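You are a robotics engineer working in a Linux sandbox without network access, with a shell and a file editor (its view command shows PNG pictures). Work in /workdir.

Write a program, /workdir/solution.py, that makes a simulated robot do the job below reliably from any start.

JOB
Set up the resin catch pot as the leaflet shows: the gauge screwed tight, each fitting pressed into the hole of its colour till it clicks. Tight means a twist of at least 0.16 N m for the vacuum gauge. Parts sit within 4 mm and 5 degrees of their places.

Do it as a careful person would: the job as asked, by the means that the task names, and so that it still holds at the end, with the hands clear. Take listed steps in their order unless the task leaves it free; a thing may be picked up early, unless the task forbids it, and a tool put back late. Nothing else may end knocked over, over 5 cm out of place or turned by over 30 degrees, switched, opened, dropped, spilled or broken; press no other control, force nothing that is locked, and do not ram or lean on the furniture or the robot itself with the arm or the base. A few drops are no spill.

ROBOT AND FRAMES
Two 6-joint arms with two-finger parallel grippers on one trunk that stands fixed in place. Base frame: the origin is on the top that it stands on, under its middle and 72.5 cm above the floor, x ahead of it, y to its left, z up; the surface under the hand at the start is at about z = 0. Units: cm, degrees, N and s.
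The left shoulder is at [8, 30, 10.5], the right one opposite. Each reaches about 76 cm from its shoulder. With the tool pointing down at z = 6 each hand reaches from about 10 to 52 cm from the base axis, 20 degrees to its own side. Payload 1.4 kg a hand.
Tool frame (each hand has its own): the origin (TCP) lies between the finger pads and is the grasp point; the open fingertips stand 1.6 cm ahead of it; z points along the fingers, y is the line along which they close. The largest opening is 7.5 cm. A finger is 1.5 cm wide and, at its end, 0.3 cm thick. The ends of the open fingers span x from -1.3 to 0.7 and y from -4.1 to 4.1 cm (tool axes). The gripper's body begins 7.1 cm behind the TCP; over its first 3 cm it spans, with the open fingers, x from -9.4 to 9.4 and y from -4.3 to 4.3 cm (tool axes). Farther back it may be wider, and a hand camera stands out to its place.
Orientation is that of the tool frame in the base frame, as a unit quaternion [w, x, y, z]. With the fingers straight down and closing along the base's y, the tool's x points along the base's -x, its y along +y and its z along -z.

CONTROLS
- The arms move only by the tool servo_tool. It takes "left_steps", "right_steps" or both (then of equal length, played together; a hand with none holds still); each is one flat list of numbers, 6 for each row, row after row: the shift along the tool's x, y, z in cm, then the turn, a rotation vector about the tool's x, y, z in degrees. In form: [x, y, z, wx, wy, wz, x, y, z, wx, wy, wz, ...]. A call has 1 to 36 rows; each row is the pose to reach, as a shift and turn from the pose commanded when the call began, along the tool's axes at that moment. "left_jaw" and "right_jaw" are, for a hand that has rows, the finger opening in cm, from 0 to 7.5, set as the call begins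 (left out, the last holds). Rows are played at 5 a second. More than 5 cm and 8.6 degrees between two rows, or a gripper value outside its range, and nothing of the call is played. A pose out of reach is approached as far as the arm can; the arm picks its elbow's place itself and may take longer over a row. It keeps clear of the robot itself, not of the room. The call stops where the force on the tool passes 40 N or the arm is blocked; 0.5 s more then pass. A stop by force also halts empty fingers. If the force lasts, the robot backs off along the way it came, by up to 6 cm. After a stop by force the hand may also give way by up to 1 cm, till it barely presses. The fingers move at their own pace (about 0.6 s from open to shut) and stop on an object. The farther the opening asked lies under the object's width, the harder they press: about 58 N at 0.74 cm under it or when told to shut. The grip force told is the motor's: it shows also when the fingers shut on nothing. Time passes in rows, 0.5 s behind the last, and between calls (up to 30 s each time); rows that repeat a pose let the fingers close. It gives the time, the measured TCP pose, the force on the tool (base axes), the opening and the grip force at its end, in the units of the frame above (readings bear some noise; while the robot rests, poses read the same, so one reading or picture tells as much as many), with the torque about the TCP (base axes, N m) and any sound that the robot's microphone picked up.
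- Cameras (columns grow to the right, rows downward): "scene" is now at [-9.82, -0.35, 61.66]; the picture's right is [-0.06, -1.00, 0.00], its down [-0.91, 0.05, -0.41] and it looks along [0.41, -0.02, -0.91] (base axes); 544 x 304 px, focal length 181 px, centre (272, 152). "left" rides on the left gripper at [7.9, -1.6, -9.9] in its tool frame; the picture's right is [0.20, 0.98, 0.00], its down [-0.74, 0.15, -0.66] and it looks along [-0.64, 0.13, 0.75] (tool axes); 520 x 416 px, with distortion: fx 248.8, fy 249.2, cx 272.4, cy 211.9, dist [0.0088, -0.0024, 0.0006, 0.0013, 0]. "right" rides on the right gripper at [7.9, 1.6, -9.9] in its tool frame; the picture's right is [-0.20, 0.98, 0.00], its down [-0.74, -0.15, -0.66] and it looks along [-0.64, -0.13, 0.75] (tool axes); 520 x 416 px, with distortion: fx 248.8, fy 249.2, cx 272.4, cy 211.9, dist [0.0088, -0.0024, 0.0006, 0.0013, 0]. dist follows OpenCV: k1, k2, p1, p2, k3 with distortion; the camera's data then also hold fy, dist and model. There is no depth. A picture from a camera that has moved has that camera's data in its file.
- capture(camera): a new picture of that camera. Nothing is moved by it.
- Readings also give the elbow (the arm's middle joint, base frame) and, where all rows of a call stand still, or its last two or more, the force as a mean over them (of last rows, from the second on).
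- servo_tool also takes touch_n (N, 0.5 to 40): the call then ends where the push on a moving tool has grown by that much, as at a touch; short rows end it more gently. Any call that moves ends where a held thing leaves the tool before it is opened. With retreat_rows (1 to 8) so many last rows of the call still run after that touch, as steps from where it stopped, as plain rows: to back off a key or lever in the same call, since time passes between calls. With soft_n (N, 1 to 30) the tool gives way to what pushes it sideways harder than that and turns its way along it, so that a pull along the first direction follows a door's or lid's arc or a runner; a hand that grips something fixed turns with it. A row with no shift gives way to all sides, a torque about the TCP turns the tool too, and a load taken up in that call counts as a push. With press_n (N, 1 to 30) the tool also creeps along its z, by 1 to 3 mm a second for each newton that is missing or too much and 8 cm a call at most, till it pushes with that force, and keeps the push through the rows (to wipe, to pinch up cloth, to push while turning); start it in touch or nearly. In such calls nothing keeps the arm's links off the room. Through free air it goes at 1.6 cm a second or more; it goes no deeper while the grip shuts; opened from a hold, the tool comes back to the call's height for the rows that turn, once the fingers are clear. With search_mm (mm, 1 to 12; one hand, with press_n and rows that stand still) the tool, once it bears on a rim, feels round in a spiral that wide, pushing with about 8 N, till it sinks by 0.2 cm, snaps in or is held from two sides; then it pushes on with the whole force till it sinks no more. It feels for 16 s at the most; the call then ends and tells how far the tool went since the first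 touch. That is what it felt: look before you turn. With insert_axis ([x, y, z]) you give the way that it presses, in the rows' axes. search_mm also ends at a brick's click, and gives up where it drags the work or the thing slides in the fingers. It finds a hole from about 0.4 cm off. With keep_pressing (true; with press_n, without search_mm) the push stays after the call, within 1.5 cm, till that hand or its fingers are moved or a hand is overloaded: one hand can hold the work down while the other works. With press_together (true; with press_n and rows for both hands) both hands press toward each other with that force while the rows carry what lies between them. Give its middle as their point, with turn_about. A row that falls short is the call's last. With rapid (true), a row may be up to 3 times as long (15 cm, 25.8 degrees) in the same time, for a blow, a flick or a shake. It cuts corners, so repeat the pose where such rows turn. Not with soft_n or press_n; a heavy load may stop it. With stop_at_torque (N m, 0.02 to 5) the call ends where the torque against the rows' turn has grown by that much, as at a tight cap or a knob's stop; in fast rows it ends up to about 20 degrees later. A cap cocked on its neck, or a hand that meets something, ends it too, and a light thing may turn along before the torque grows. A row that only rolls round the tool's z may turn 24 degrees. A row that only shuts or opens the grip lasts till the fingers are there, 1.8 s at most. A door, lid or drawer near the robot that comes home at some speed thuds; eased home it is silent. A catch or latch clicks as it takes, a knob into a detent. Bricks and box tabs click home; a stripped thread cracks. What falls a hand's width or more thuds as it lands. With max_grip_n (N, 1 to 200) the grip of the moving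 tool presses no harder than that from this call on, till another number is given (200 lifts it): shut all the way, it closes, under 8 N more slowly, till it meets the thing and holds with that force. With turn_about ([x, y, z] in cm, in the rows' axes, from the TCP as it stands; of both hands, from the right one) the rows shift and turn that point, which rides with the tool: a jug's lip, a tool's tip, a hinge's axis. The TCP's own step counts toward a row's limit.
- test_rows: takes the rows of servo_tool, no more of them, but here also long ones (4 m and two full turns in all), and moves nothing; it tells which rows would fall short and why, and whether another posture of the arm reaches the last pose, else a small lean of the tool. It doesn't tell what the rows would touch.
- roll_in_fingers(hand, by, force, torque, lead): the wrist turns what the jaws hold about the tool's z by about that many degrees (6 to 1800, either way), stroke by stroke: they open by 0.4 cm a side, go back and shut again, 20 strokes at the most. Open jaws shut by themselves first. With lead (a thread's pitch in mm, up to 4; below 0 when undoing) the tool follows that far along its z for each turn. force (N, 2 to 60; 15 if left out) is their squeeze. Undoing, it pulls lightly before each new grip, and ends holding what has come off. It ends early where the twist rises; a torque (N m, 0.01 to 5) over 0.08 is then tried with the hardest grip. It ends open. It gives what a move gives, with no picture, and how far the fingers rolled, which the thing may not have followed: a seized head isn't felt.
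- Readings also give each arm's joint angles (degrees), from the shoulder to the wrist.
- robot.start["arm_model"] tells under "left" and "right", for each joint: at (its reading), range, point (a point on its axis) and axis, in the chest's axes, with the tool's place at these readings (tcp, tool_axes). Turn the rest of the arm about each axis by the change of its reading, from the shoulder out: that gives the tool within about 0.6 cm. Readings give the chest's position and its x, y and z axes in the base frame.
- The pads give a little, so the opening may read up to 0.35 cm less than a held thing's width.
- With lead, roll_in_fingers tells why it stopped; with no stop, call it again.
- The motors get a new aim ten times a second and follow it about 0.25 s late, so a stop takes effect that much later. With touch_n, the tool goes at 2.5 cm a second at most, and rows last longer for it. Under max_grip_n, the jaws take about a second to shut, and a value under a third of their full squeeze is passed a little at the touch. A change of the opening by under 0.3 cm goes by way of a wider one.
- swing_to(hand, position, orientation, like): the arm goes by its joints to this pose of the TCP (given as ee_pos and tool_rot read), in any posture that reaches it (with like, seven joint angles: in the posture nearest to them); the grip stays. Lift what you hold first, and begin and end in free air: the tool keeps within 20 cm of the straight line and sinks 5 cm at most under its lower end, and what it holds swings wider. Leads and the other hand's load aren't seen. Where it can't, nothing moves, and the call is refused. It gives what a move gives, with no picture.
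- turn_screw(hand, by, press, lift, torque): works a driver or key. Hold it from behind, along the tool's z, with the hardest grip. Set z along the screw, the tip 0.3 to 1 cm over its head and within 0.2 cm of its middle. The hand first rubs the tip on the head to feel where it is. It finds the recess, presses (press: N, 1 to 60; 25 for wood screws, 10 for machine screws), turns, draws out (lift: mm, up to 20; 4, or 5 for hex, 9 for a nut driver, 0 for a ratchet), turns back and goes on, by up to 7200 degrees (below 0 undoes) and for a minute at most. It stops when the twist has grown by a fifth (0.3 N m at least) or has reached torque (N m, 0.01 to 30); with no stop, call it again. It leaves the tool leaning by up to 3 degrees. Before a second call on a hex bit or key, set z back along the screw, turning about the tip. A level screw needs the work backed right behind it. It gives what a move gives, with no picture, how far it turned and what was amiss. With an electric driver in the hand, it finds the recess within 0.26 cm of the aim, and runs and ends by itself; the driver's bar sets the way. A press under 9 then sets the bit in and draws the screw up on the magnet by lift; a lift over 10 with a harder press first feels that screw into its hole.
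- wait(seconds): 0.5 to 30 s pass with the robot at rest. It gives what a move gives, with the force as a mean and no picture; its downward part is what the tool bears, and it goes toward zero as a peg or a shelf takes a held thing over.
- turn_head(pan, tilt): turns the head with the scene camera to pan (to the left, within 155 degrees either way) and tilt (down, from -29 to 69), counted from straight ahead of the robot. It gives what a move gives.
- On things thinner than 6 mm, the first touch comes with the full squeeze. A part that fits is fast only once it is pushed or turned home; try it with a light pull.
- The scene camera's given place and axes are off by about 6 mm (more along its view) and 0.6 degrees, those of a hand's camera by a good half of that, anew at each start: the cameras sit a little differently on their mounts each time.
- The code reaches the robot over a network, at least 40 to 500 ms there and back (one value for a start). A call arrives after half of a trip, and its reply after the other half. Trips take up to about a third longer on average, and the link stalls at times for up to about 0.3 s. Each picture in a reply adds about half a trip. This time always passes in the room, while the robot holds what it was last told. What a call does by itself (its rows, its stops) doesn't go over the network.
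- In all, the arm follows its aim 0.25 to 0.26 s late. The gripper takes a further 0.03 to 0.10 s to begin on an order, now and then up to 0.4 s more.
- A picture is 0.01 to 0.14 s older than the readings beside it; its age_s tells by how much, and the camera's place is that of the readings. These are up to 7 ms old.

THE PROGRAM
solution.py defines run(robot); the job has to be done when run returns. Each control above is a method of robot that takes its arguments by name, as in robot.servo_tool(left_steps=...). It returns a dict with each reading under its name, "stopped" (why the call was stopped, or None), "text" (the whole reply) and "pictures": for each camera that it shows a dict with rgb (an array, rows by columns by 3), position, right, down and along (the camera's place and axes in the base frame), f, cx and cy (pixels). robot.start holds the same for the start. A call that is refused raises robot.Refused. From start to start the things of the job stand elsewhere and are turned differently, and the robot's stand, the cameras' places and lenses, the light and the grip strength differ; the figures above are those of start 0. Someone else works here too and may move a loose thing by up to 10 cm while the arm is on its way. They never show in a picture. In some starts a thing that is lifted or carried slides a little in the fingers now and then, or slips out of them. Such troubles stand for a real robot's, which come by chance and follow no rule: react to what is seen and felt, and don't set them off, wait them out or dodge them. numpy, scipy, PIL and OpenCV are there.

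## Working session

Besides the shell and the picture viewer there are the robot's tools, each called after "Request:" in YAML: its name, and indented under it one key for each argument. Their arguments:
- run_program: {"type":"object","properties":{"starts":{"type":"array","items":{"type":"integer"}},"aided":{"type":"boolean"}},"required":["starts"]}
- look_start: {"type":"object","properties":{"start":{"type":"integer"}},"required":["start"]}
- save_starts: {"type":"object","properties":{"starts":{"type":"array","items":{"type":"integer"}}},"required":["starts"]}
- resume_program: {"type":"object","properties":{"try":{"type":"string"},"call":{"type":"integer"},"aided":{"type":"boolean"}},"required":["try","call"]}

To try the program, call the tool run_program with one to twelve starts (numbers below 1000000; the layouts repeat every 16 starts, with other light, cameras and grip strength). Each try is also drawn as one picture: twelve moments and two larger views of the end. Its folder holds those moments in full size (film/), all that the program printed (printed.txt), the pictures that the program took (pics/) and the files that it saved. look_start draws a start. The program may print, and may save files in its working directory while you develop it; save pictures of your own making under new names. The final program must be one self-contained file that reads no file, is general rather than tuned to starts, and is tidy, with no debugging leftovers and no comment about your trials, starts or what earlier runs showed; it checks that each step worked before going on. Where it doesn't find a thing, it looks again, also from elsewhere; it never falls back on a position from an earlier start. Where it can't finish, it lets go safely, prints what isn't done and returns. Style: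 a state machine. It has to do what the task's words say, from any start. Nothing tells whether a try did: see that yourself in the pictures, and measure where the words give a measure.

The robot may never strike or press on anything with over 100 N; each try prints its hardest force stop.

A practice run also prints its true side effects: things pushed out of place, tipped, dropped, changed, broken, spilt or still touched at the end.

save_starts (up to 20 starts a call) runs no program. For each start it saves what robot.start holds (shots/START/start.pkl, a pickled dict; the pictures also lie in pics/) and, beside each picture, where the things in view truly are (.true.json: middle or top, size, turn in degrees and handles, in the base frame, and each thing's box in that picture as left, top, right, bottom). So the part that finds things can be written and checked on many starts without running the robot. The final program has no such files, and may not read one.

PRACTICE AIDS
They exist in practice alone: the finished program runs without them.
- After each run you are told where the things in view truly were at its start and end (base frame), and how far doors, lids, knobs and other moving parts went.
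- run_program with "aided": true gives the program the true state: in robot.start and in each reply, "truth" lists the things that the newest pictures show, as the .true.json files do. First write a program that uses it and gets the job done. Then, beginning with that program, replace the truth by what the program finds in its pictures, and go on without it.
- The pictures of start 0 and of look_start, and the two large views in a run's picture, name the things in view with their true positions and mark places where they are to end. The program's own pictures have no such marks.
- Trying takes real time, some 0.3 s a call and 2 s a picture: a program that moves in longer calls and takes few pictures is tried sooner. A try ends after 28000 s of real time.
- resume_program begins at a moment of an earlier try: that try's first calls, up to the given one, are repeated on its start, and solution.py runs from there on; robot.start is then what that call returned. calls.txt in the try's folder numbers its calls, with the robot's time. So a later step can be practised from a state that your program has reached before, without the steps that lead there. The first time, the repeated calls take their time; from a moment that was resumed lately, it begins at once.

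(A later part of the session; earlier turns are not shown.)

View /workdir/tmp/a.png

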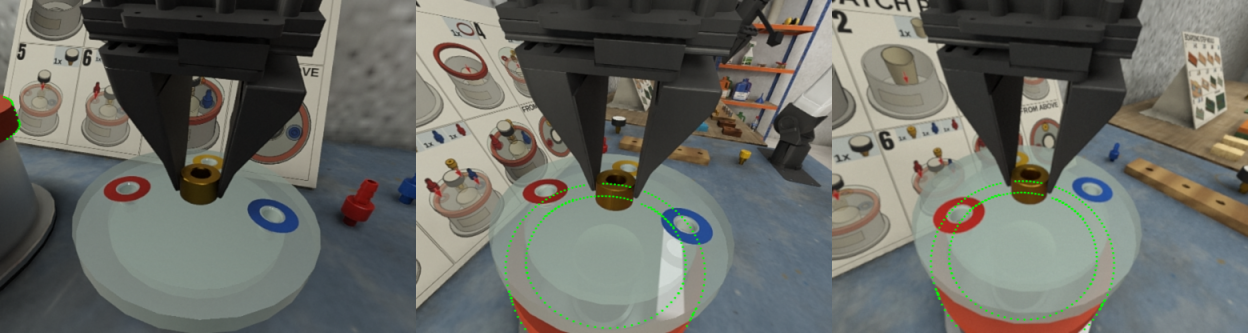

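```bash
cd /workdir && wc -l src/* && cat build.sh && cat src/00_head.py src/20_arm.py
```

```text
  147 src/00_head.py
  103 src/10_kin.py
  222 src/20_arm.py
  264 src/30_view.py
  232 src/40_shapes.py
  125 src/50_find.py
  168 src/55_bench.py
  227 src/60_plan.py
  211 src/65_skills.py
  257 src/70_job.py
 1956 total
#!/bin/bash
# build.sh dev [exp.py] | final
cd /workdir
join(){ for f in "$@"; do cat $f; echo; echo; done; }
if [ "$1" = final ]; then join src/*.py | grep -v '#DBG' | sed -e :a -e '/^\n*$/{$d;N;ba' -e '}' > solution.py
else (echo "def run(robot): pass"; join src/*.py dev/hooks.py) > dev/lib.py; [ "$1" = lib ] || join src/*.py $2 dev/hooks.py > solution.py; fi
python3 -m py_compile solution.py
"""Sets up the resin catch pot: liner cup, rim seal, lid, vacuum gauge, three fittings.

Lengths are in cm, angles in degrees, forces in N, all in the robot's base frame.
"""
import itertools
import re
from collections import Counter
from contextlib import suppress
from dataclasses import dataclass
from functools import cached_property

import cv2
import numpy as np
from scipy import ndimage, sparse
from scipy.linalg import block_diag
from scipy.sparse.csgraph import connected_components
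from scipy.spatial import KDTree
from scipy.spatial.transform import Rotation


class Setback(Exception):
    """A step did not work and may be tried again."""


class Lost(Setback):
    """A thing is not where it was."""

    def __init__(self, name):
        super().__init__(f"the {name} is not where it was")
        self.name = name


# ---------------------------------------------------------------- geometry

UP = np.array([0.0, 0.0, 1.0])
FINGERS_DOWN = np.diag([-1.0, 1.0, -1.0])
norm = np.linalg.norm


def unit(v):
    return v / np.maximum(norm(v, axis=-1, keepdims=True), 1e-9)


def about_axis(index, angle):
    """Rotation matrices about a coordinate axis."""
    c, s = np.cos(np.radians(angle)), np.sin(np.radians(angle))
    i, j = (index + 1) % 3, (index + 2) % 3
    m = np.zeros(np.shape(angle) + (3, 3))
    m[..., index, index] = 1
    m[..., i, i] = m[..., j, j] = c
    m[..., i, j], m[..., j, i] = -s, s
    return m


def rot_x(angle):
    return about_axis(0, angle)


def rot_y(angle):
    return about_axis(1, angle)


def rot_z(angle):
    return about_axis(2, angle)


def rotation(vector):
    return Rotation.from_rotvec(vector, degrees=True).as_matrix()


def turn_of(matrix):
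    return Rotation.from_matrix(matrix).as_rotvec(degrees=True)


def angle_between(a, b):
    return np.degrees(np.arccos(np.clip(unit(a) @ unit(b), -1, 1)))


def aligning(a, b):
    """The smallest rotation that takes direction a to direction b."""
    return rotation(unit(np.cross(a, b)) * angle_between(a, b))


def across(axis):
    """Two unit vectors square to an axis and to each other."""
    first = unit(np.cross(axis, np.eye(3)[np.argmin(np.abs(axis))]))
    return first, np.cross(axis, first)


def heading(v):
    return np.degrees(np.arctan2(v[..., 1], v[..., 0]))


def level(angle):
    """The horizontal unit vector of a heading."""
    return rot_z(angle)[..., 0]


def wrapped(angle):
    return (angle + 180) % 360 - 180


def skew(v):
    return np.cross(np.eye(3), v[..., None, :])


def attitude(yaw, pitch, roll=0.0):
    """Tool axes with the fingers leaning by pitch from straight down toward the heading yaw."""
    return rot_z(yaw) @ rot_y(-pitch) @ FINGERS_DOWN @ rot_z(roll)


@dataclass
class Pose:
    """A place p and axes R; both may also be stacks."""
    p: np.ndarray
    R: np.ndarray

    def __getitem__(self, index):
        return Pose(self.p[index], self.R[index])

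    def __matmul__(self, other):
        return Pose(self.p + (self.R @ other.p[..., None])[..., 0], self.R @ other.R)

    @property
    def inverse(self):
        return Pose(-self.p @ self.R, self.R.T)

    def at(self, local):
        return self.p + self.R @ np.asarray(local, float)

    def local(self, points):
        return (points - self.p) @ self.R

    def shifted(self, shift):
        return Pose(self.p + shift, self.R)

    def turned(self, matrix, centre):
        return Pose(centre + (self.p - centre) @ matrix.T, matrix @ self.R)

    def toward(self, other, shares):
        """The poses at these shares of the straight way to another."""
        shares = np.asarray(shares)[:, None]
        return Pose(self.p + shares * (other.p - self.p), rotation(shares * turn_of(other.R @ self.R.T)) @ self.R)

    def gap(self, other):
        """Distance and angle to another pose."""
        return norm(other.p - self.p), norm(turn_of(other.R @ self.R.T))
# ---------------------------------------------------------------- moving an arm

STIFFNESS = np.radians([80.0, 80, 80, 10, 10, 10])      # N m for a degree that a joint trails its aim
FRICTION = np.array([0.53, 0.58, 0.58, 0.2, 0.165, 0.15])       # N m, without load
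LOAD_FRICTION = np.array([0.0, 0.17, 0.14, 0.0, 0.0, 0.0])      # as a share of a joint's load
SHOULDER = np.eye(6)[1]
PARKED = np.array([-48.0, -20, 10, -25, 0, 0])
WIDE = 7.5
FINGER_TIP = np.array([0.4, 0.0, 1.6])


def between(stations, step):
    """Joint angles along straight legs through some stations, at most a step apart."""
    legs = [np.linspace(a, b, 2 + int(np.abs(b - a).max() / step))[1:] for a, b in zip(stations, stations[1:])]
    return np.vstack([stations[0]] + legs)


@dataclass
class Load:
    """A held thing and its pose in the tool frame."""
    name: str
    pose: Pose


class Arm:
    """One arm, moved by true poses. Its aim leads each joint by as much as friction holds it back."""

    def __init__(self, robot, side, bench):
        self.robot, self.side, self.bench = robot, side, bench
        bench.arms.append(self)
        self.base = arm_base(side)
        self.mirror = np.where([1, 0, 0, 0, 1, 1], -SIDE[side], 1.0)      # takes over postures of the right arm
        self.errors = ArmErrors(side)
        self.drive = np.zeros(6)        # the way that each joint last turned
        self.clicked = False
        self.load = None
        self.push = 0.0
        self.q = None
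        self.read(robot.start)
        self.target, self.aim, self.aim_known = self.q, self.q, False
        tool, camera = forward(side, self.q), told_pose(robot.start["pictures"][side])
        self.told_mount = Pose(tool.local(camera.p), tool.R.T @ camera.R)

    def note(self, q):
        if self.q is not None:
            q = np.where(np.isnan(q), self.q, q)
            self.drive = np.clip(self.drive + (q - self.q) / 0.2, -1, 1)
        self.q = q

    def read(self, reply):
        sign, angles = SIDE[self.side], reply[self.side + "_joint angles"]
        q = np.array([-sign * angles[0], angles[1], angles[3] - 90, angles[4] - 90,
                      sign * (angles[5] - 90), sign * angles[6]])
        place = forward(self.side, q).p
        self.note(q + np.linalg.pinv(jacobian(self.side, q, place)[:3]) @ (reply[self.side + "_ee_pos"] - place))
        self.width = reply[self.side + "_width"]
        self.squeeze = reply[self.side + "_finger_force"]
        self.force = np.array(reply[self.side + "_wrist_force"])
        self.torque = np.array(reply[self.side + "_wrist_torque"])
        self.clicked |= re.search("heard:.*(snap|click)", reply["text"]) is not None

    @property
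    def pose(self):
        return self.errors.tool(self.q, self.drive)

    @property
    def mount(self):
        return self.errors.mount(self.told_mount)

    @property
    def parked(self):
        return np.abs(self.q - PARKED * self.mirror).max() < 6

    def limbs(self, q):
        """Points along the arm's links."""
        hand, joints, _ = chain(self.side, q)
        return between([*joints[1:5], hand.p], 3.0)

    def look(self):
        """Takes a picture; the camera's place in it is also the freshest reading of the joints."""
        picture = self.robot.capture(camera=self.side)["pictures"][self.side]
        camera = told_pose(picture)
        axes = camera.R @ self.told_mount.R.T
        self.note(inverse(self.side, Pose(camera.p - axes @ self.told_mount.p, axes)))
        return View(picture, self.bench, self)

    def fix_aim(self):
        """Gives the motors an absolute aim, from which later rows can be counted. Needs free air."""
        aim = np.clip(self.aim, LOWEST + 2, HIGHEST - 2)
        pose = forward(self.side, aim)
        self.read(self.robot.swing_to(hand=self.side, position=pose.p.tolist(),
                                      orientation=np.roll(Rotation.from_matrix(pose.R).as_quat(), 1).tolist()))
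        self.aim, self.aim_known = aim, True

    def play(self, aims, jaw=None, **options):
        """Plays a list of joint aims as rows of servo_tool."""
        rows = [self.aim]
        for aim in np.clip(aims, LOWEST, HIGHEST):
            far, turn = forward(self.side, rows[-1]).gap(forward(self.side, aim))
            rows += list(np.linspace(rows[-1], aim, 2 + int(max(far / 4.6, turn / 8.0)))[1:])
        for first in range(1, len(rows), 36):
            batch = np.array(rows[first:first + 36])
            start, poses = forward(self.side, self.aim), forward(self.side, batch)
            steps = np.hstack([start.local(poses.p), turn_of(start.R.T @ poses.R)])
            arguments = {self.side + "_steps": steps.ravel().tolist(), **options}
            if jaw is not None:
                arguments[self.side + "_jaw"] = float(np.clip(jaw, 0, WIDE))
            reply = self.robot.servo_tool(**arguments)
            self.read(reply)
            self.aim = batch[-1]
            if reply["stopped"] or "out of reach" in reply["text"]:
                for arm in self.bench.arms:
                    arm.aim, arm.target, arm.aim_known, arm.push = arm.q, arm.q, False, 0.0
                if self.load and "left the tool" in reply["text"]:
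                    self.lose_load()
                raise Setback(f"the {self.side} arm was stopped: {reply['stopped'] or 'out of reach'}")

    def lose_load(self):
        """Notes where the held thing was last, and reports it lost."""
        load, self.load = self.load, None
        if load.name not in self.bench.placed:
            self.bench.things[load.name] = self.pose @ load.pose
        raise Lost(load.name)

    def aim_for(self, q, ways, push):
        """The aim at which the joints, with the hand pushing down, are on the verge of turning these ways."""
        true = q + self.errors.joint_errors(q, 0.0, self.errors.values)
        point = forward(self.side, true).at(self.load.pose.p if self.load else FINGER_TIP)
        lifting = (HANDLING[self.load.name].weight if self.load else 0.0) - push
        own, outer = weight_torques(self.side, q), np.degrees(jacobian(self.side, true, point)[2]) * lifting / 100
        return q + (outer - 0.05 * own + ways * (FRICTION + LOAD_FRICTION * np.abs(outer - own))) / STIFFNESS

    def follow(self, path, push=0.0, **options):
        """Takes the joints along a list of readings, to end pushing down with a force."""
        path = np.vstack([self.q, path])
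        ways, aims, busy = np.zeros(6), [], np.ptp(path, axis=0) > 0.15
        for q, step, force in zip(path[1:], np.diff(path, axis=0), np.linspace(self.push, push, len(path))[1:]):
            ways = busy * np.clip(ways + step / 0.1, -1, 1)
            aims.append(self.aim_for(q, ways, force))
        self.target, self.push = path[-1], push
        self.play(aims + aims[-1:], **options)
        self.drive = np.where((path[-1] - path[len(path) // 2]) * ways > 0.6, ways, self.drive)
        _KEEP.setdefault("lag", []).append((self.side, self.q, self.aim, ways, self.q - path[0], True, len(path) - 1, self.load and self.load.name, path[-1], push, len(_REC)))  #DBG

    def path_to(self, goal, speed):
        """Readings along the straight way to a pose, at about speed cm a row and easing in and out."""
        start = self.pose
        far, turn = start.gap(goal)
        count = 1 + int(1.3 * max(far / speed, turn / (2.3 * speed)))
        even = np.arange(1, count + 1) / count
        path = self.errors.readings_for(start.toward(goal, even - 0.08 * np.sin(2 * np.pi * even)), self.drive)
        if np.isnan(path).any():
            raise Setback(f"the {self.side} arm cannot reach that far")
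        last_step = path[-1] - (path[-3] if count > 2 else self.q)
        path[-1] = self.errors.readings_for(goal, np.clip(self.drive + last_step / 0.2, -1, 1))
        return path

    def move(self, goal, speed):
        self.follow(self.path_to(goal, speed))

    def dip(self, depth, push=0.0):
        """Goes down by the shoulder alone, so that friction keeps the other joints, and with them the hand, in line."""
        turn = depth / -jacobian(self.side, self.q, self.pose.p)[2, 1]
        shares = np.linspace(0, 1, 4 + int(abs(depth) / 0.25 + abs(push - self.push) / 4))[1:]
        self.follow(np.where(SHOULDER, self.q, self.target) + np.outer(shares * turn, SHOULDER), push)

    def press(self, force):
        self.dip(0.16, force)

    def relax(self):
        """Takes all push and twist off the hand where it is."""
        self.follow([self.q] * (2 + int(self.push / 6)))

    def lift(self, height):
        """Goes straight up by a height, or as far as the arm can."""
        pose = self.pose
        for part in np.arange(height, 0.4, -0.5):
            q = self.errors.readings_for(pose.shifted(part * UP))
            if joint_room(q) > 0.5:
                return self.move(pose.shifted(part * UP), 0.4 + part / 5)

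    def sweep(self, *stations, **options):
        """Goes briskly through a list of joint readings, all joints evenly."""
        dense = between([self.q, *stations], 1.0)
        poses = forward(self.side, dense)
        turns = norm(turn_of(poses.R[1:] @ poses.R[:-1].transpose(0, 2, 1)), axis=1)
        effort = np.r_[0, np.cumsum(np.maximum(norm(np.diff(poses.p, axis=0), axis=1) / 4.0, turns / 7.2))]
        count = 3 + int(effort[-1])
        pace = np.cumsum(np.minimum(np.minimum(np.arange(count), np.arange(count)[::-1]) + 1, 3))
        reached = np.r_[pace, pace[-1]] / pace[-1] * effort[-1]
        self.follow(np.column_stack([np.interp(reached, effort, joint) for joint in dense.T]), **options)

    def travel(self, goal, jaw=None):
        """Goes round all that is known to stand in the way, to a pose or to joint readings."""
        q = self.errors.readings_for(goal) if isinstance(goal, Pose) else goal
        if joint_room(q) < 0:
            raise Setback(f"the {self.side} arm cannot reach that far")
        self.sweep(*route(self, q, self.width if jaw is None else max(jaw, self.width)), jaw=jaw)

    def settle(self, goal, point=(0, 0, 0), within=(0.08, 0.08, 0.3), tries=6):
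        """Nudges the joints till a point of the tool frame is where it would be in the goal pose; gives the distance left.

        The foot and the elbow move in jerks, so small corrections are left to the other joints.
        """
        weights, urge = np.array([1, 1, 1, 0.05, 0.05, 0.05]), np.zeros(6)
        for left in range(tries, -1, -1):
            pose, self.target = self.pose, self.q
            miss = np.r_[goal.at(point) - pose.at(point), turn_of(goal.R @ pose.R.T)]
            log("settle", miss, self.aim - self.q)  #DBG
            if left == 0 or norm(miss[:3] / within) < 1 and norm(miss[3:]) < 1.6:
                return norm(miss[:3])
            slope = weights[:, None] * jacobian(self.side, self.q, pose.at(point))
            step = np.ones(6)
            for least in (0.0, [0.3, 0, 0.9, 0, 0, 0.6], 0.09):
                slope = slope * (np.abs(step) >= least)
                step = np.linalg.solve(slope.T @ slope + 1e-4 * np.eye(6), slope.T @ (weights * miss))
            before, ways = self.q, np.sign(step) * (np.abs(step) > 0.05)
            self.follow(before + np.outer([0.3, 0.7, 1.0], ways * (np.maximum(np.abs(step), 0.16) + np.maximum(ways * urge, 0))))
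            urge = np.where(ways * (self.q - before) < 0.4 * np.abs(step), urge + 0.2 * ways, 0.0)

    def set_jaw(self, width, grip=200.0):
        self.play([self.aim] * (7 if grip < 200 else 3), jaw=width, max_grip_n=grip)
```

```bash
cd /workdir && cat src/65_skills.py src/70_job.py
```

```text
# ---------------------------------------------------------------- taking and putting

def sight(bench, name, views, reach=0.8, weight=None):
    """Brings the pose of a resting thing up to date."""
    known = bench.things[name]
    for used, span in ((views, reach), (views[:1], 2 * reach)):
        pose, shares = fit_pose(SHAPES[name], used, known, resting(name, known, span / 3) if weight is None else weight, span)
        log("sight", name, pose.p - known.p, turn_of(pose.R @ known.R.T), shares, truly(name, pose))  #DBG
        if not shares[0] < SEEN:
            bench.put(name, pose)
            return pose
    raise Lost(name)


def holds_well(arm):
    """Whether the fingers stand as far apart as the held thing is wide."""
    width = HANDLING[arm.load.name].width
    return abs(arm.width + 0.15 - width) < 0.35 + 0.12 * width


def check_load(arm):
    """Looks how the held thing sits between the fingers; gives the view."""
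    name = arm.load.name
    if arm.width < 0.4:
        arm.lose_load()
    if not holds_well(arm):
        raise Setback(f"the {name} has shifted in the fingers")
    view = arm.look()
    prior, closing = view.tool @ arm.load.pose, view.tool.R[:, 1]
    squash = np.eye(3) + (name == CUP) * ((arm.width + 0.15) / HANDLING[CUP].width - 1) * np.outer(closing, closing)
    pose, shares = max((fit_pose(SHAPES[name], [view], prior, pinched(view.tool, prior), 0.5, prior.shifted(-slid * UP), squash)
                        for slid in (0.0, 0.6)), key=lambda fit: fit[1][0] - 0.1 * norm(fit[0].p - prior.p))
    log("in hand", name, pose.p - prior.p, turn_of(view.tool.R.T @ pose.R @ arm.load.pose.R.T), shares, arm.width, truly(name, pose))  #DBG
    _KEEP.setdefault("held", []).append((len(_REC), name, arm.load.pose.p, arm.load.pose.R))  #DBG
    arm.load.pose, arm.bench.things[name] = view.tool.inverse @ pose, pose
    return view


def grip(arm, load):
    """Shuts the fingers on a resting thing, and opens them again if they haven't got it."""
    handling = HANDLING[load.name]
    arm.set_jaw(0.0, handling.force)
    arm.load = load
    log("grip", arm.width, arm.squeeze)  #DBG
    if not holds_well(arm):
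        arm.load = None
        arm.set_jaw(handling.opening)
        raise Setback(f"the fingers have missed the {load.name}")


def take(arm, name, grasp):
    """Comes down on a thing, with a fresh look on the way, and grips it."""
    bench = arm.bench
    rise = hover_height(name, bench.things[name], bench.things[name] @ grasp) * UP
    arm.travel((bench.things[name] @ grasp).shifted(rise), HANDLING[name].opening)
    above = arm.look()
    goal = sight(bench, name, [above]) @ grasp
    arm.move(goal.shifted(rise - 1.8 * UP), 1.0)
    arm.settle(goal.shifted(rise - 1.8 * UP), within=(0.3, 0.3, 1.0), tries=2)
    arm.move(goal.shifted(0.15 * UP), 0.8)
    goal = sight(bench, name, [arm.look(), above], 0.4) @ grasp
    if arm.settle(goal, within=0.17, tries=4) > 0.45:
        raise Setback(f"the fingers do not get round the {name}")
    tool = arm.pose
    grip(arm, Load(name, (tool.inverse @ bench.things[name]).shifted(-tool.local(goal.p) * [0, 1, 0])))


def best_spin(arm, seat, rise):
    """The turn about its axis with which the held thing is easiest to bring down on a seat."""
    name = arm.load.name
    costs = awkwardness(arm, name, seat, arm.load.pose.inverse[None], HANDLING[name].width + RELEASE, rise, 1.0)[0]
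    if name != LID and np.isinf(costs.min()):
        raise Setback(f"the {name} is held too awkwardly")
    return SPINS[0 if name == LID else costs.argmin()]


def let_go(arm):
    """Takes the push off and opens the fingers just clear of the thing."""
    arm.relax()
    load, arm.load = arm.load, None
    arm.bench.put(load.name, arm.pose @ load.pose)
    arm.set_jaw(max(HANDLING[load.name].width, arm.width) + RELEASE)


def set_down(arm, seat):
    """Puts the held thing on the table."""
    name, seat = arm.load.name, seat @ best_spin(arm, seat, 3.0)

    def above(height):
        return (seat @ arm.load.pose.inverse).shifted(height * UP)

    arm.travel(above(3.0))
    arm.move(above(1.4), 0.7)
    if holds_well(arm):
        check_load(arm)
    arm.move(above(0.6), 0.4)
    arm.settle(above(0.5), arm.load.pose.p, 0.3, 3)
    arm.dip(arm.pose.p[2] - above(0.0).p[2])
    arm.dip(0.4, 0.5 + HANDLING[name].weight)
    let_go(arm)
    arm.lift(5.0)


def insert(arm):
    """Lowers the held thing into its seat with a light push.

    Where it stays on the edge it is tried anew, also nearer and farther, which the camera judges least well.
    """
    bench, name = arm.bench, arm.load.name
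    handling, support = HANDLING[name], SEATS[name][0]
    spin, entry = best_spin(arm, bench.home(name), handling.depth + 2.8), min(handling.depth, 1.15)

    def above(height):
        return (bench.home(name) @ spin @ arm.load.pose.inverse).shifted(height * UP)

    arm.travel(above(handling.depth + 2.8))
    first = check_load(arm)
    sight(bench, support, [first])
    farther = level(heading(bench.home(name).p - first.pose.p))
    arm.move(above(handling.depth + 0.8), 0.6)
    sight(bench, support, [check_load(arm), first], 0.4)
    for trial in (0.0, 0.0, 0.22, -0.22, 0.44, -0.44):
        ready = above(entry + 0.55).shifted(trial * farther)
        if arm.pose.gap(ready)[0] > 1.0:
            arm.move(ready.shifted(0.3 * UP), 0.8)
        arm.settle(ready, arm.load.pose.p)
        arm.dip(arm.pose.p[2] - above(handling.slack).p[2])
        arm.dip(0.3, 1.5 + handling.weight)
        sight(bench, support, [check_load(arm), first], 0.4)
        miss = bench.things[name].p - bench.home(name).p
        log("down", name, miss, arm.force, relative(name, bench))  #DBG
        if miss[2] < handling.slack + 0.27 and norm(miss[:2]) < 0.7:
            return
        arm.relax()
        arm.dip(miss[2] - entry - 0.6)
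    raise Setback(f"the {name} does not go into its place")


def press_in(arm):
    """Pushes the held fitting ever harder, as long as it stays upright; tells whether it has clicked."""
    arm.relax()
    start = arm.pose
    for force in range(5, 30, 3):
        if arm.clicked or norm((arm.pose.p - start.p)[:2]) > 0.45:
            break
        arm.press(force)
        log("press", force, arm.pose.p - start.p, arm.force, relative(arm.load.name, arm.bench))  #DBG
    return arm.clicked


# ---------------------------------------------------------------- turning the gauge

class Wrench:
    """A hand round the gauge's body that turns it stroke by stroke; angles count anticlockwise from above."""

    def __init__(self, bench):
        holds, leans, costs = grasps(GAUGE)
        choices = []
        for arm, lean in itertools.product(bench.arms, (15, 20, 25, 30, 35)):
            hold = holds[np.argmin(np.abs(leans - lean) + costs)]
            able = np.isfinite(awkwardness(arm, GAUGE, bench.things[GAUGE], hold[None], HANDLING[GAUGE].opening, 0.5)[0])
            room = ndimage.distance_transform_cdt(np.tile(able, 3))[len(able):-len(able)]
            choices.append((min(room.max(), 6) - lean / 8, arm, SPINS[room.argmax()] @ hold, 15.0 * min(room.max() - 1, 5)))
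        _, self.arm, self.hold, self.half_stroke = max(choices, key=lambda choice: choice[0])
        self.bench, self.axis, self.angle = bench, bench.things[GAUGE], 0.0
        self.lags = []
        log("wrench", self.arm.side, self.half_stroke, angle_between(self.hold.R[:, 2], -UP))  #DBG
        if self.half_stroke < 20:
            raise Setback("no hand has room to turn the gauge")

    def at(self, angles):
        return self.axis @ Pose(np.zeros(3), rot_z(angles)) @ self.hold

    def look(self):
        """Notes where lid and gauge are; gives how far the gauge has gone down its thread."""
        bench, view = self.bench, self.arm.look()
        sight(bench, LID, [view], 1.2)
        self.axis = Pose(sight(bench, GAUGE, [view], 0.6, ON_ITS_AXIS).p, self.axis.R)
        return bench.home(GAUGE).p[2] - self.axis.p[2]

    def come_down(self):
        self.arm.travel(self.at(0.0).shifted(4.5 * UP), HANDLING[GAUGE].opening)
        self.look()
        self.arm.move(self.at(0.0), 1.0)

    def swing(self, end, push=0.0):
        angles, self.angle = np.linspace(self.angle, end, 4 + int(abs(end - self.angle) / 7))[1:], end
        self.arm.follow(self.arm.errors.readings_for(self.at(angles)), push)

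    def take_hold(self, angle):
        self.swing(angle)
        self.arm.settle(self.at(angle), within=(0.12, 0.12, 0.3), tries=3)
        grip(self.arm, Load(GAUGE, self.hold.inverse))

    def let_go(self):
        let_go(self.arm)
        self.bench.things[GAUGE] = self.axis

    def turn(self, by, push):
        """Turns the gauge, taking a new hold at the end of a stroke; gives the twist (N m) beyond that of free running."""
        arm, way = self.arm, np.sign(by)
        if arm.load and abs(self.angle + by) > self.half_stroke + 1:
            self.let_go()
        if not arm.load:
            self.take_hold(-way * self.half_stroke)
        if arm.push != push:
            arm.press(push)
        self.swing(self.angle + by, push)
        self.lags.append(way * (arm.aim - arm.q)[5])
        log("turn", self.angle, STIFFNESS[5] * self.lags[-1], arm.torque[2], arm.force[2], relative(GAUGE, self.bench), true_now(POT)[2])  #DBG
        return STIFFNESS[5] * (self.lags[-1] - np.median(self.lags + [1.0] * 3))
# ---------------------------------------------------------------- the job

STEPS = [CUP, SEAL, LID, GAUGE, VALVE, BLUE_TAIL, RED_TAIL]
TIGHT = 0.3                 # N m, well over what is asked, since the twist is felt through the wrist's friction
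THREAD = 0.4                # by which the gauge goes down till it is tight
TRIES = 4
RAISED = np.array([0.0, -5, 3, -23, 0, 0])
SURVEY = np.array([[-35, -37, 42, -37, 35, -57], [-25, 11, -7, -11, 21, -72], [53, -22, 25, -9, -17, -85],
                   [51, -4, 21, -8, 21, -58], [51, 32, -53, -11, -18, -72], [84, -9, 24, -54, -22, -6],
                   [102, -31, 36, -20, -44, 23], [45, 34, -47, -18, 27, 80], [38, 36, -37, -24, 24, 92],
                   [-20, 15, -7, -6, 9, 83], [-9, -37, 22, -27, -13, 57]], float)


class Job:
    """The state machine: each state is a method that gives the next one."""

    def __init__(self, robot):
        self.robot, self.bench = robot, Bench()
        self.arms = [Arm(robot, side, self.bench) for side in SIDE]
        self.done, self.missing = set(), []
        self.tries, self.failed = Counter(), {name: [] for name in STEPS}
        self.step = self.transfer = self.trouble = self.head = None

    def run(self):
        state = self.survey
        while state:
            log("STATE", state.__name__, self.step)  #DBG
            try:
                state = state()
            except (Setback, self.robot.Refused) as trouble:
                log("SETBACK", trouble)  #DBG
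                self.trouble, state = trouble, self.recover

    def park(self, but=None):
        """Takes the arms out of the way."""
        for arm in self.arms:
            if arm is not but and not arm.parked:
                arm.travel(PARKED * arm.mirror)

    def overview(self):
        view = View(self.robot.capture(camera="scene")["pictures"]["scene"], self.bench)
        view.pose = self.head or view.pose
        return view

    def looks_at(self, point, count, skip=()):
        views = []
        for arm, q in vantages(self.bench, point, count, skip):
            self.park(but=arm)
            arm.travel(q, WIDE)
            views.append(arm.look())
        return views

    def survey(self):
        """Looks over the table with both hands, calibrates arms and cameras, and finds the things."""
        bench, views = self.bench, []
        self.robot.turn_head(pan=0, tilt=55)
        for arm in self.arms:
            arm.sweep(RAISED, jaw=0.3)
            arm.fix_aim()
        for arm in self.arms:
            for q in SURVEY * arm.mirror:
                arm.sweep(q)
                views.append(arm.look())
            arm.sweep(PARKED * arm.mirror)
        views.append(self.overview())
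        bench.chart_room(views, Calibration(views, self.arms).solve())
        self.head = views[-1].pose
        self.missing = [name for name in MARKS if not bench.find(name, views)]
        bench.chart_clutter(views)
        surveyed(self)  #DBG
        return self.choose

    def choose(self):
        """Checks that all is where it was, and takes up the first step that isn't done."""
        self.transfer = None
        self.step = next((name for name in STEPS if name not in self.done and (name not in HOLES or self.tries[name] < TRIES)), None)
        if self.tries[self.step] >= TRIES:
            return self.finish
        self.missing += self.bench.moved(self.overview())
        if self.missing:
            return self.search
        if self.step is None:
            return self.inspect
        return self.screw if self.step == GAUGE and GAUGE in self.bench.placed else self.pick

    def search(self):
        """Looks closely for a thing: where the head seems to see it, where it was, and at last all over the mat."""
        bench = self.bench
        self.missing = [POT if name in bench.placed else name for name in self.missing]
        name = self.missing[0]
        self.park()
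        views, visited = [self.overview()], []
        last = [bench.things[name].p * [1, 1, 0]] if name in bench.things else []
        spots = [lead for lead in bench.leads(name, views) if not last or norm((lead - last[0])[:2]) < 16][:1] + last
        further = [np.array([x, y, 0.0]) for x in (22, 44) for y in np.linspace(*bench.mat_ends, 9)[1::2]]
        while spots or further:
            spot = (spots or further).pop(0)
            if all(norm(spot - before) > 5 for before in visited):
                visited.append(spot)
                views += self.looks_at(spot, 2, [name])
                if bench.find(name, views, spot):
                    self.missing = [other for other in self.missing if other != name]
                    return self.choose
                spots += bench.leads(name, views)[:2]
        raise Setback(f"the {name} cannot be found")

    def pick(self):
        name, bench = self.step, self.bench
        self.transfer = plan_transfer(bench, name, self.failed[name])
        arm = self.transfer.arm
        self.park(but=arm)
        take(arm, name, self.transfer.grasp)
        arm.clicked = False
        if name in bench.placed:
            return self.press
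        arm.lift(3.0 + bench.sunk(name))
        check_load(arm)
        return self.place if self.transfer.final else self.relay

    def relay(self):
        """Puts the thing down where it can be taken in a better way."""
        arm, goal = self.transfer.arm, self.transfer.goal
        set_down(arm, goal)
        self.tries[self.step] += 0.5
        if goal.R[2, 2] > 0.9:
            self.bench.put(self.step, goal)
            sight(self.bench, self.step, [arm.look()])
        else:
            self.missing.append(self.step)
        return self.choose

    def place(self):
        insert(self.transfer.arm)
        self.bench.placed.append(self.step)
        return self.press if self.step in HOLES else self.release

    def press(self):
        arm = self.transfer.arm
        if not press_in(arm):
            sight(self.bench, LID, [check_load(arm)], 0.4)
            if not (self.failed[self.step] and self.bench.sits(self.step)):
                raise Setback(f"the {self.step} does not click")
        return self.release

    def release(self):
        """Lets go of the thing and looks whether it sits."""
        name, bench, arm = self.step, self.bench, self.transfer.arm
        let_go(arm)
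        arm.lift(5.0)
        bench.put(name, bench.home(name))
        self.check(name, [arm.look()])
        if name != GAUGE:
            self.done.add(name)
        return self.choose

    def check(self, name, views):
        """Makes sure that a thing sits in its place; if not, it counts as loose again."""
        bench = self.bench
        if SEATS[name][0] == LID:
            sight(bench, LID, views)
        try:
            sight(bench, name, views, 0.8, firmness((0.05, 0.05, 0.4), (0.3, 0.3, 10 if name == LID else 0.01)))
            log("placed", name, bench.things[name].p - bench.home(name).p, angle_between(bench.things[name].R[:, 2], UP), relative(name, bench))  #DBG
            if not bench.sits(name):
                raise Setback(f"the {name} does not sit in its place")
        except Setback as trouble:
            self.done.discard(name)
            if isinstance(trouble, Lost) or name not in HOLES:
                bench.placed.remove(name)
            raise

    def screw(self):
        """Screws the gauge down till it is tight, and turns the lid back if it has gone along."""
        bench = self.bench
        bench.put(GAUGE, bench.home(GAUGE))
        wrench = Wrench(bench)
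        self.park(but=wrench.arm)
        wrench.come_down()
        turned = 0.0
        while wrench.turn(-25, 14.0 if turned > 100 else 5.0) < 0.12:
            turned += 25
            if turned > 1500:
                raise Setback("the gauge does not get tight")
        for _ in range(8):
            wrench.turn(-5, 22.0)
        wrench.let_go()
        for _ in range(3):
            sunk = wrench.look()
            skew = turn_of(bench.home(LID).R @ bench.things[LID].R.T)[2]
            log("skew", skew, sunk, relative(LID, bench))  #DBG
            if abs(skew) < 1.5:
                break
            wrench.take_hold(-skew / 2)
            wrench.turn(skew, 0.0)
            wrench.let_go()
        wrench.arm.lift(5.0)
        self.done.add(GAUGE)
        return self.choose

    def recover(self):
        """Frees the hands after a setback, so that the step can be tried again."""
        self.tries[self.step] += 1
        if isinstance(self.trouble, Lost):
            self.missing.insert(0, self.trouble.name)
        elif self.transfer:
            self.failed[self.step].append(self.transfer)
        for arm in self.arms:
            self.free(arm)
        if self.head:
            return self.choose
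        return self.survey if self.tries[None] < 3 else self.finish

    def free(self, arm):
        """Leaves what a hand holds in its place or where it came from, and takes the hand up into free air."""
        def anyway():
            return suppress(Setback, self.robot.Refused)

        if not arm.parked:
            with anyway():
                arm.relax()
                if arm.load and arm.load.name in self.bench.placed:
                    let_go(arm)
            with anyway():
                arm.lift(5.0 + (self.bench.sunk(arm.load.name) if arm.load else 0.0))
        with anyway():
            if not arm.aim_known:
                arm.fix_aim()
        if arm.load:
            name = arm.load.name
            self.missing.append(name)
            origin = self.transfer.origin
            for spot in [origin.p, *relay_spots(self.bench, name)]:
                with anyway():
                    if arm.load:
                        set_down(arm, origin.shifted((spot - origin.p) * [1, 1, 0]))

    def inspect(self):
        """Takes a last look at all that is on the pot."""
        views = self.looks_at(self.bench.things[LID].p, 2, [POT, *STEPS])
        for name in HOLES:
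            if name in self.done:
                self.check(name, best_views(name, self.bench.things[name], views, 2) or views)
        return self.finish

    def finish(self):
        """Takes the hands clear and tells what isn't done."""
        for arm in self.arms:
            with suppress(Setback, self.robot.Refused):
                if not arm.parked:
                    arm.travel(PARKED * arm.mirror)
        for name in STEPS:
            if name not in self.done:
                print(f"Not done: the {name}.")


def run(robot):
    Job(robot).run()
```

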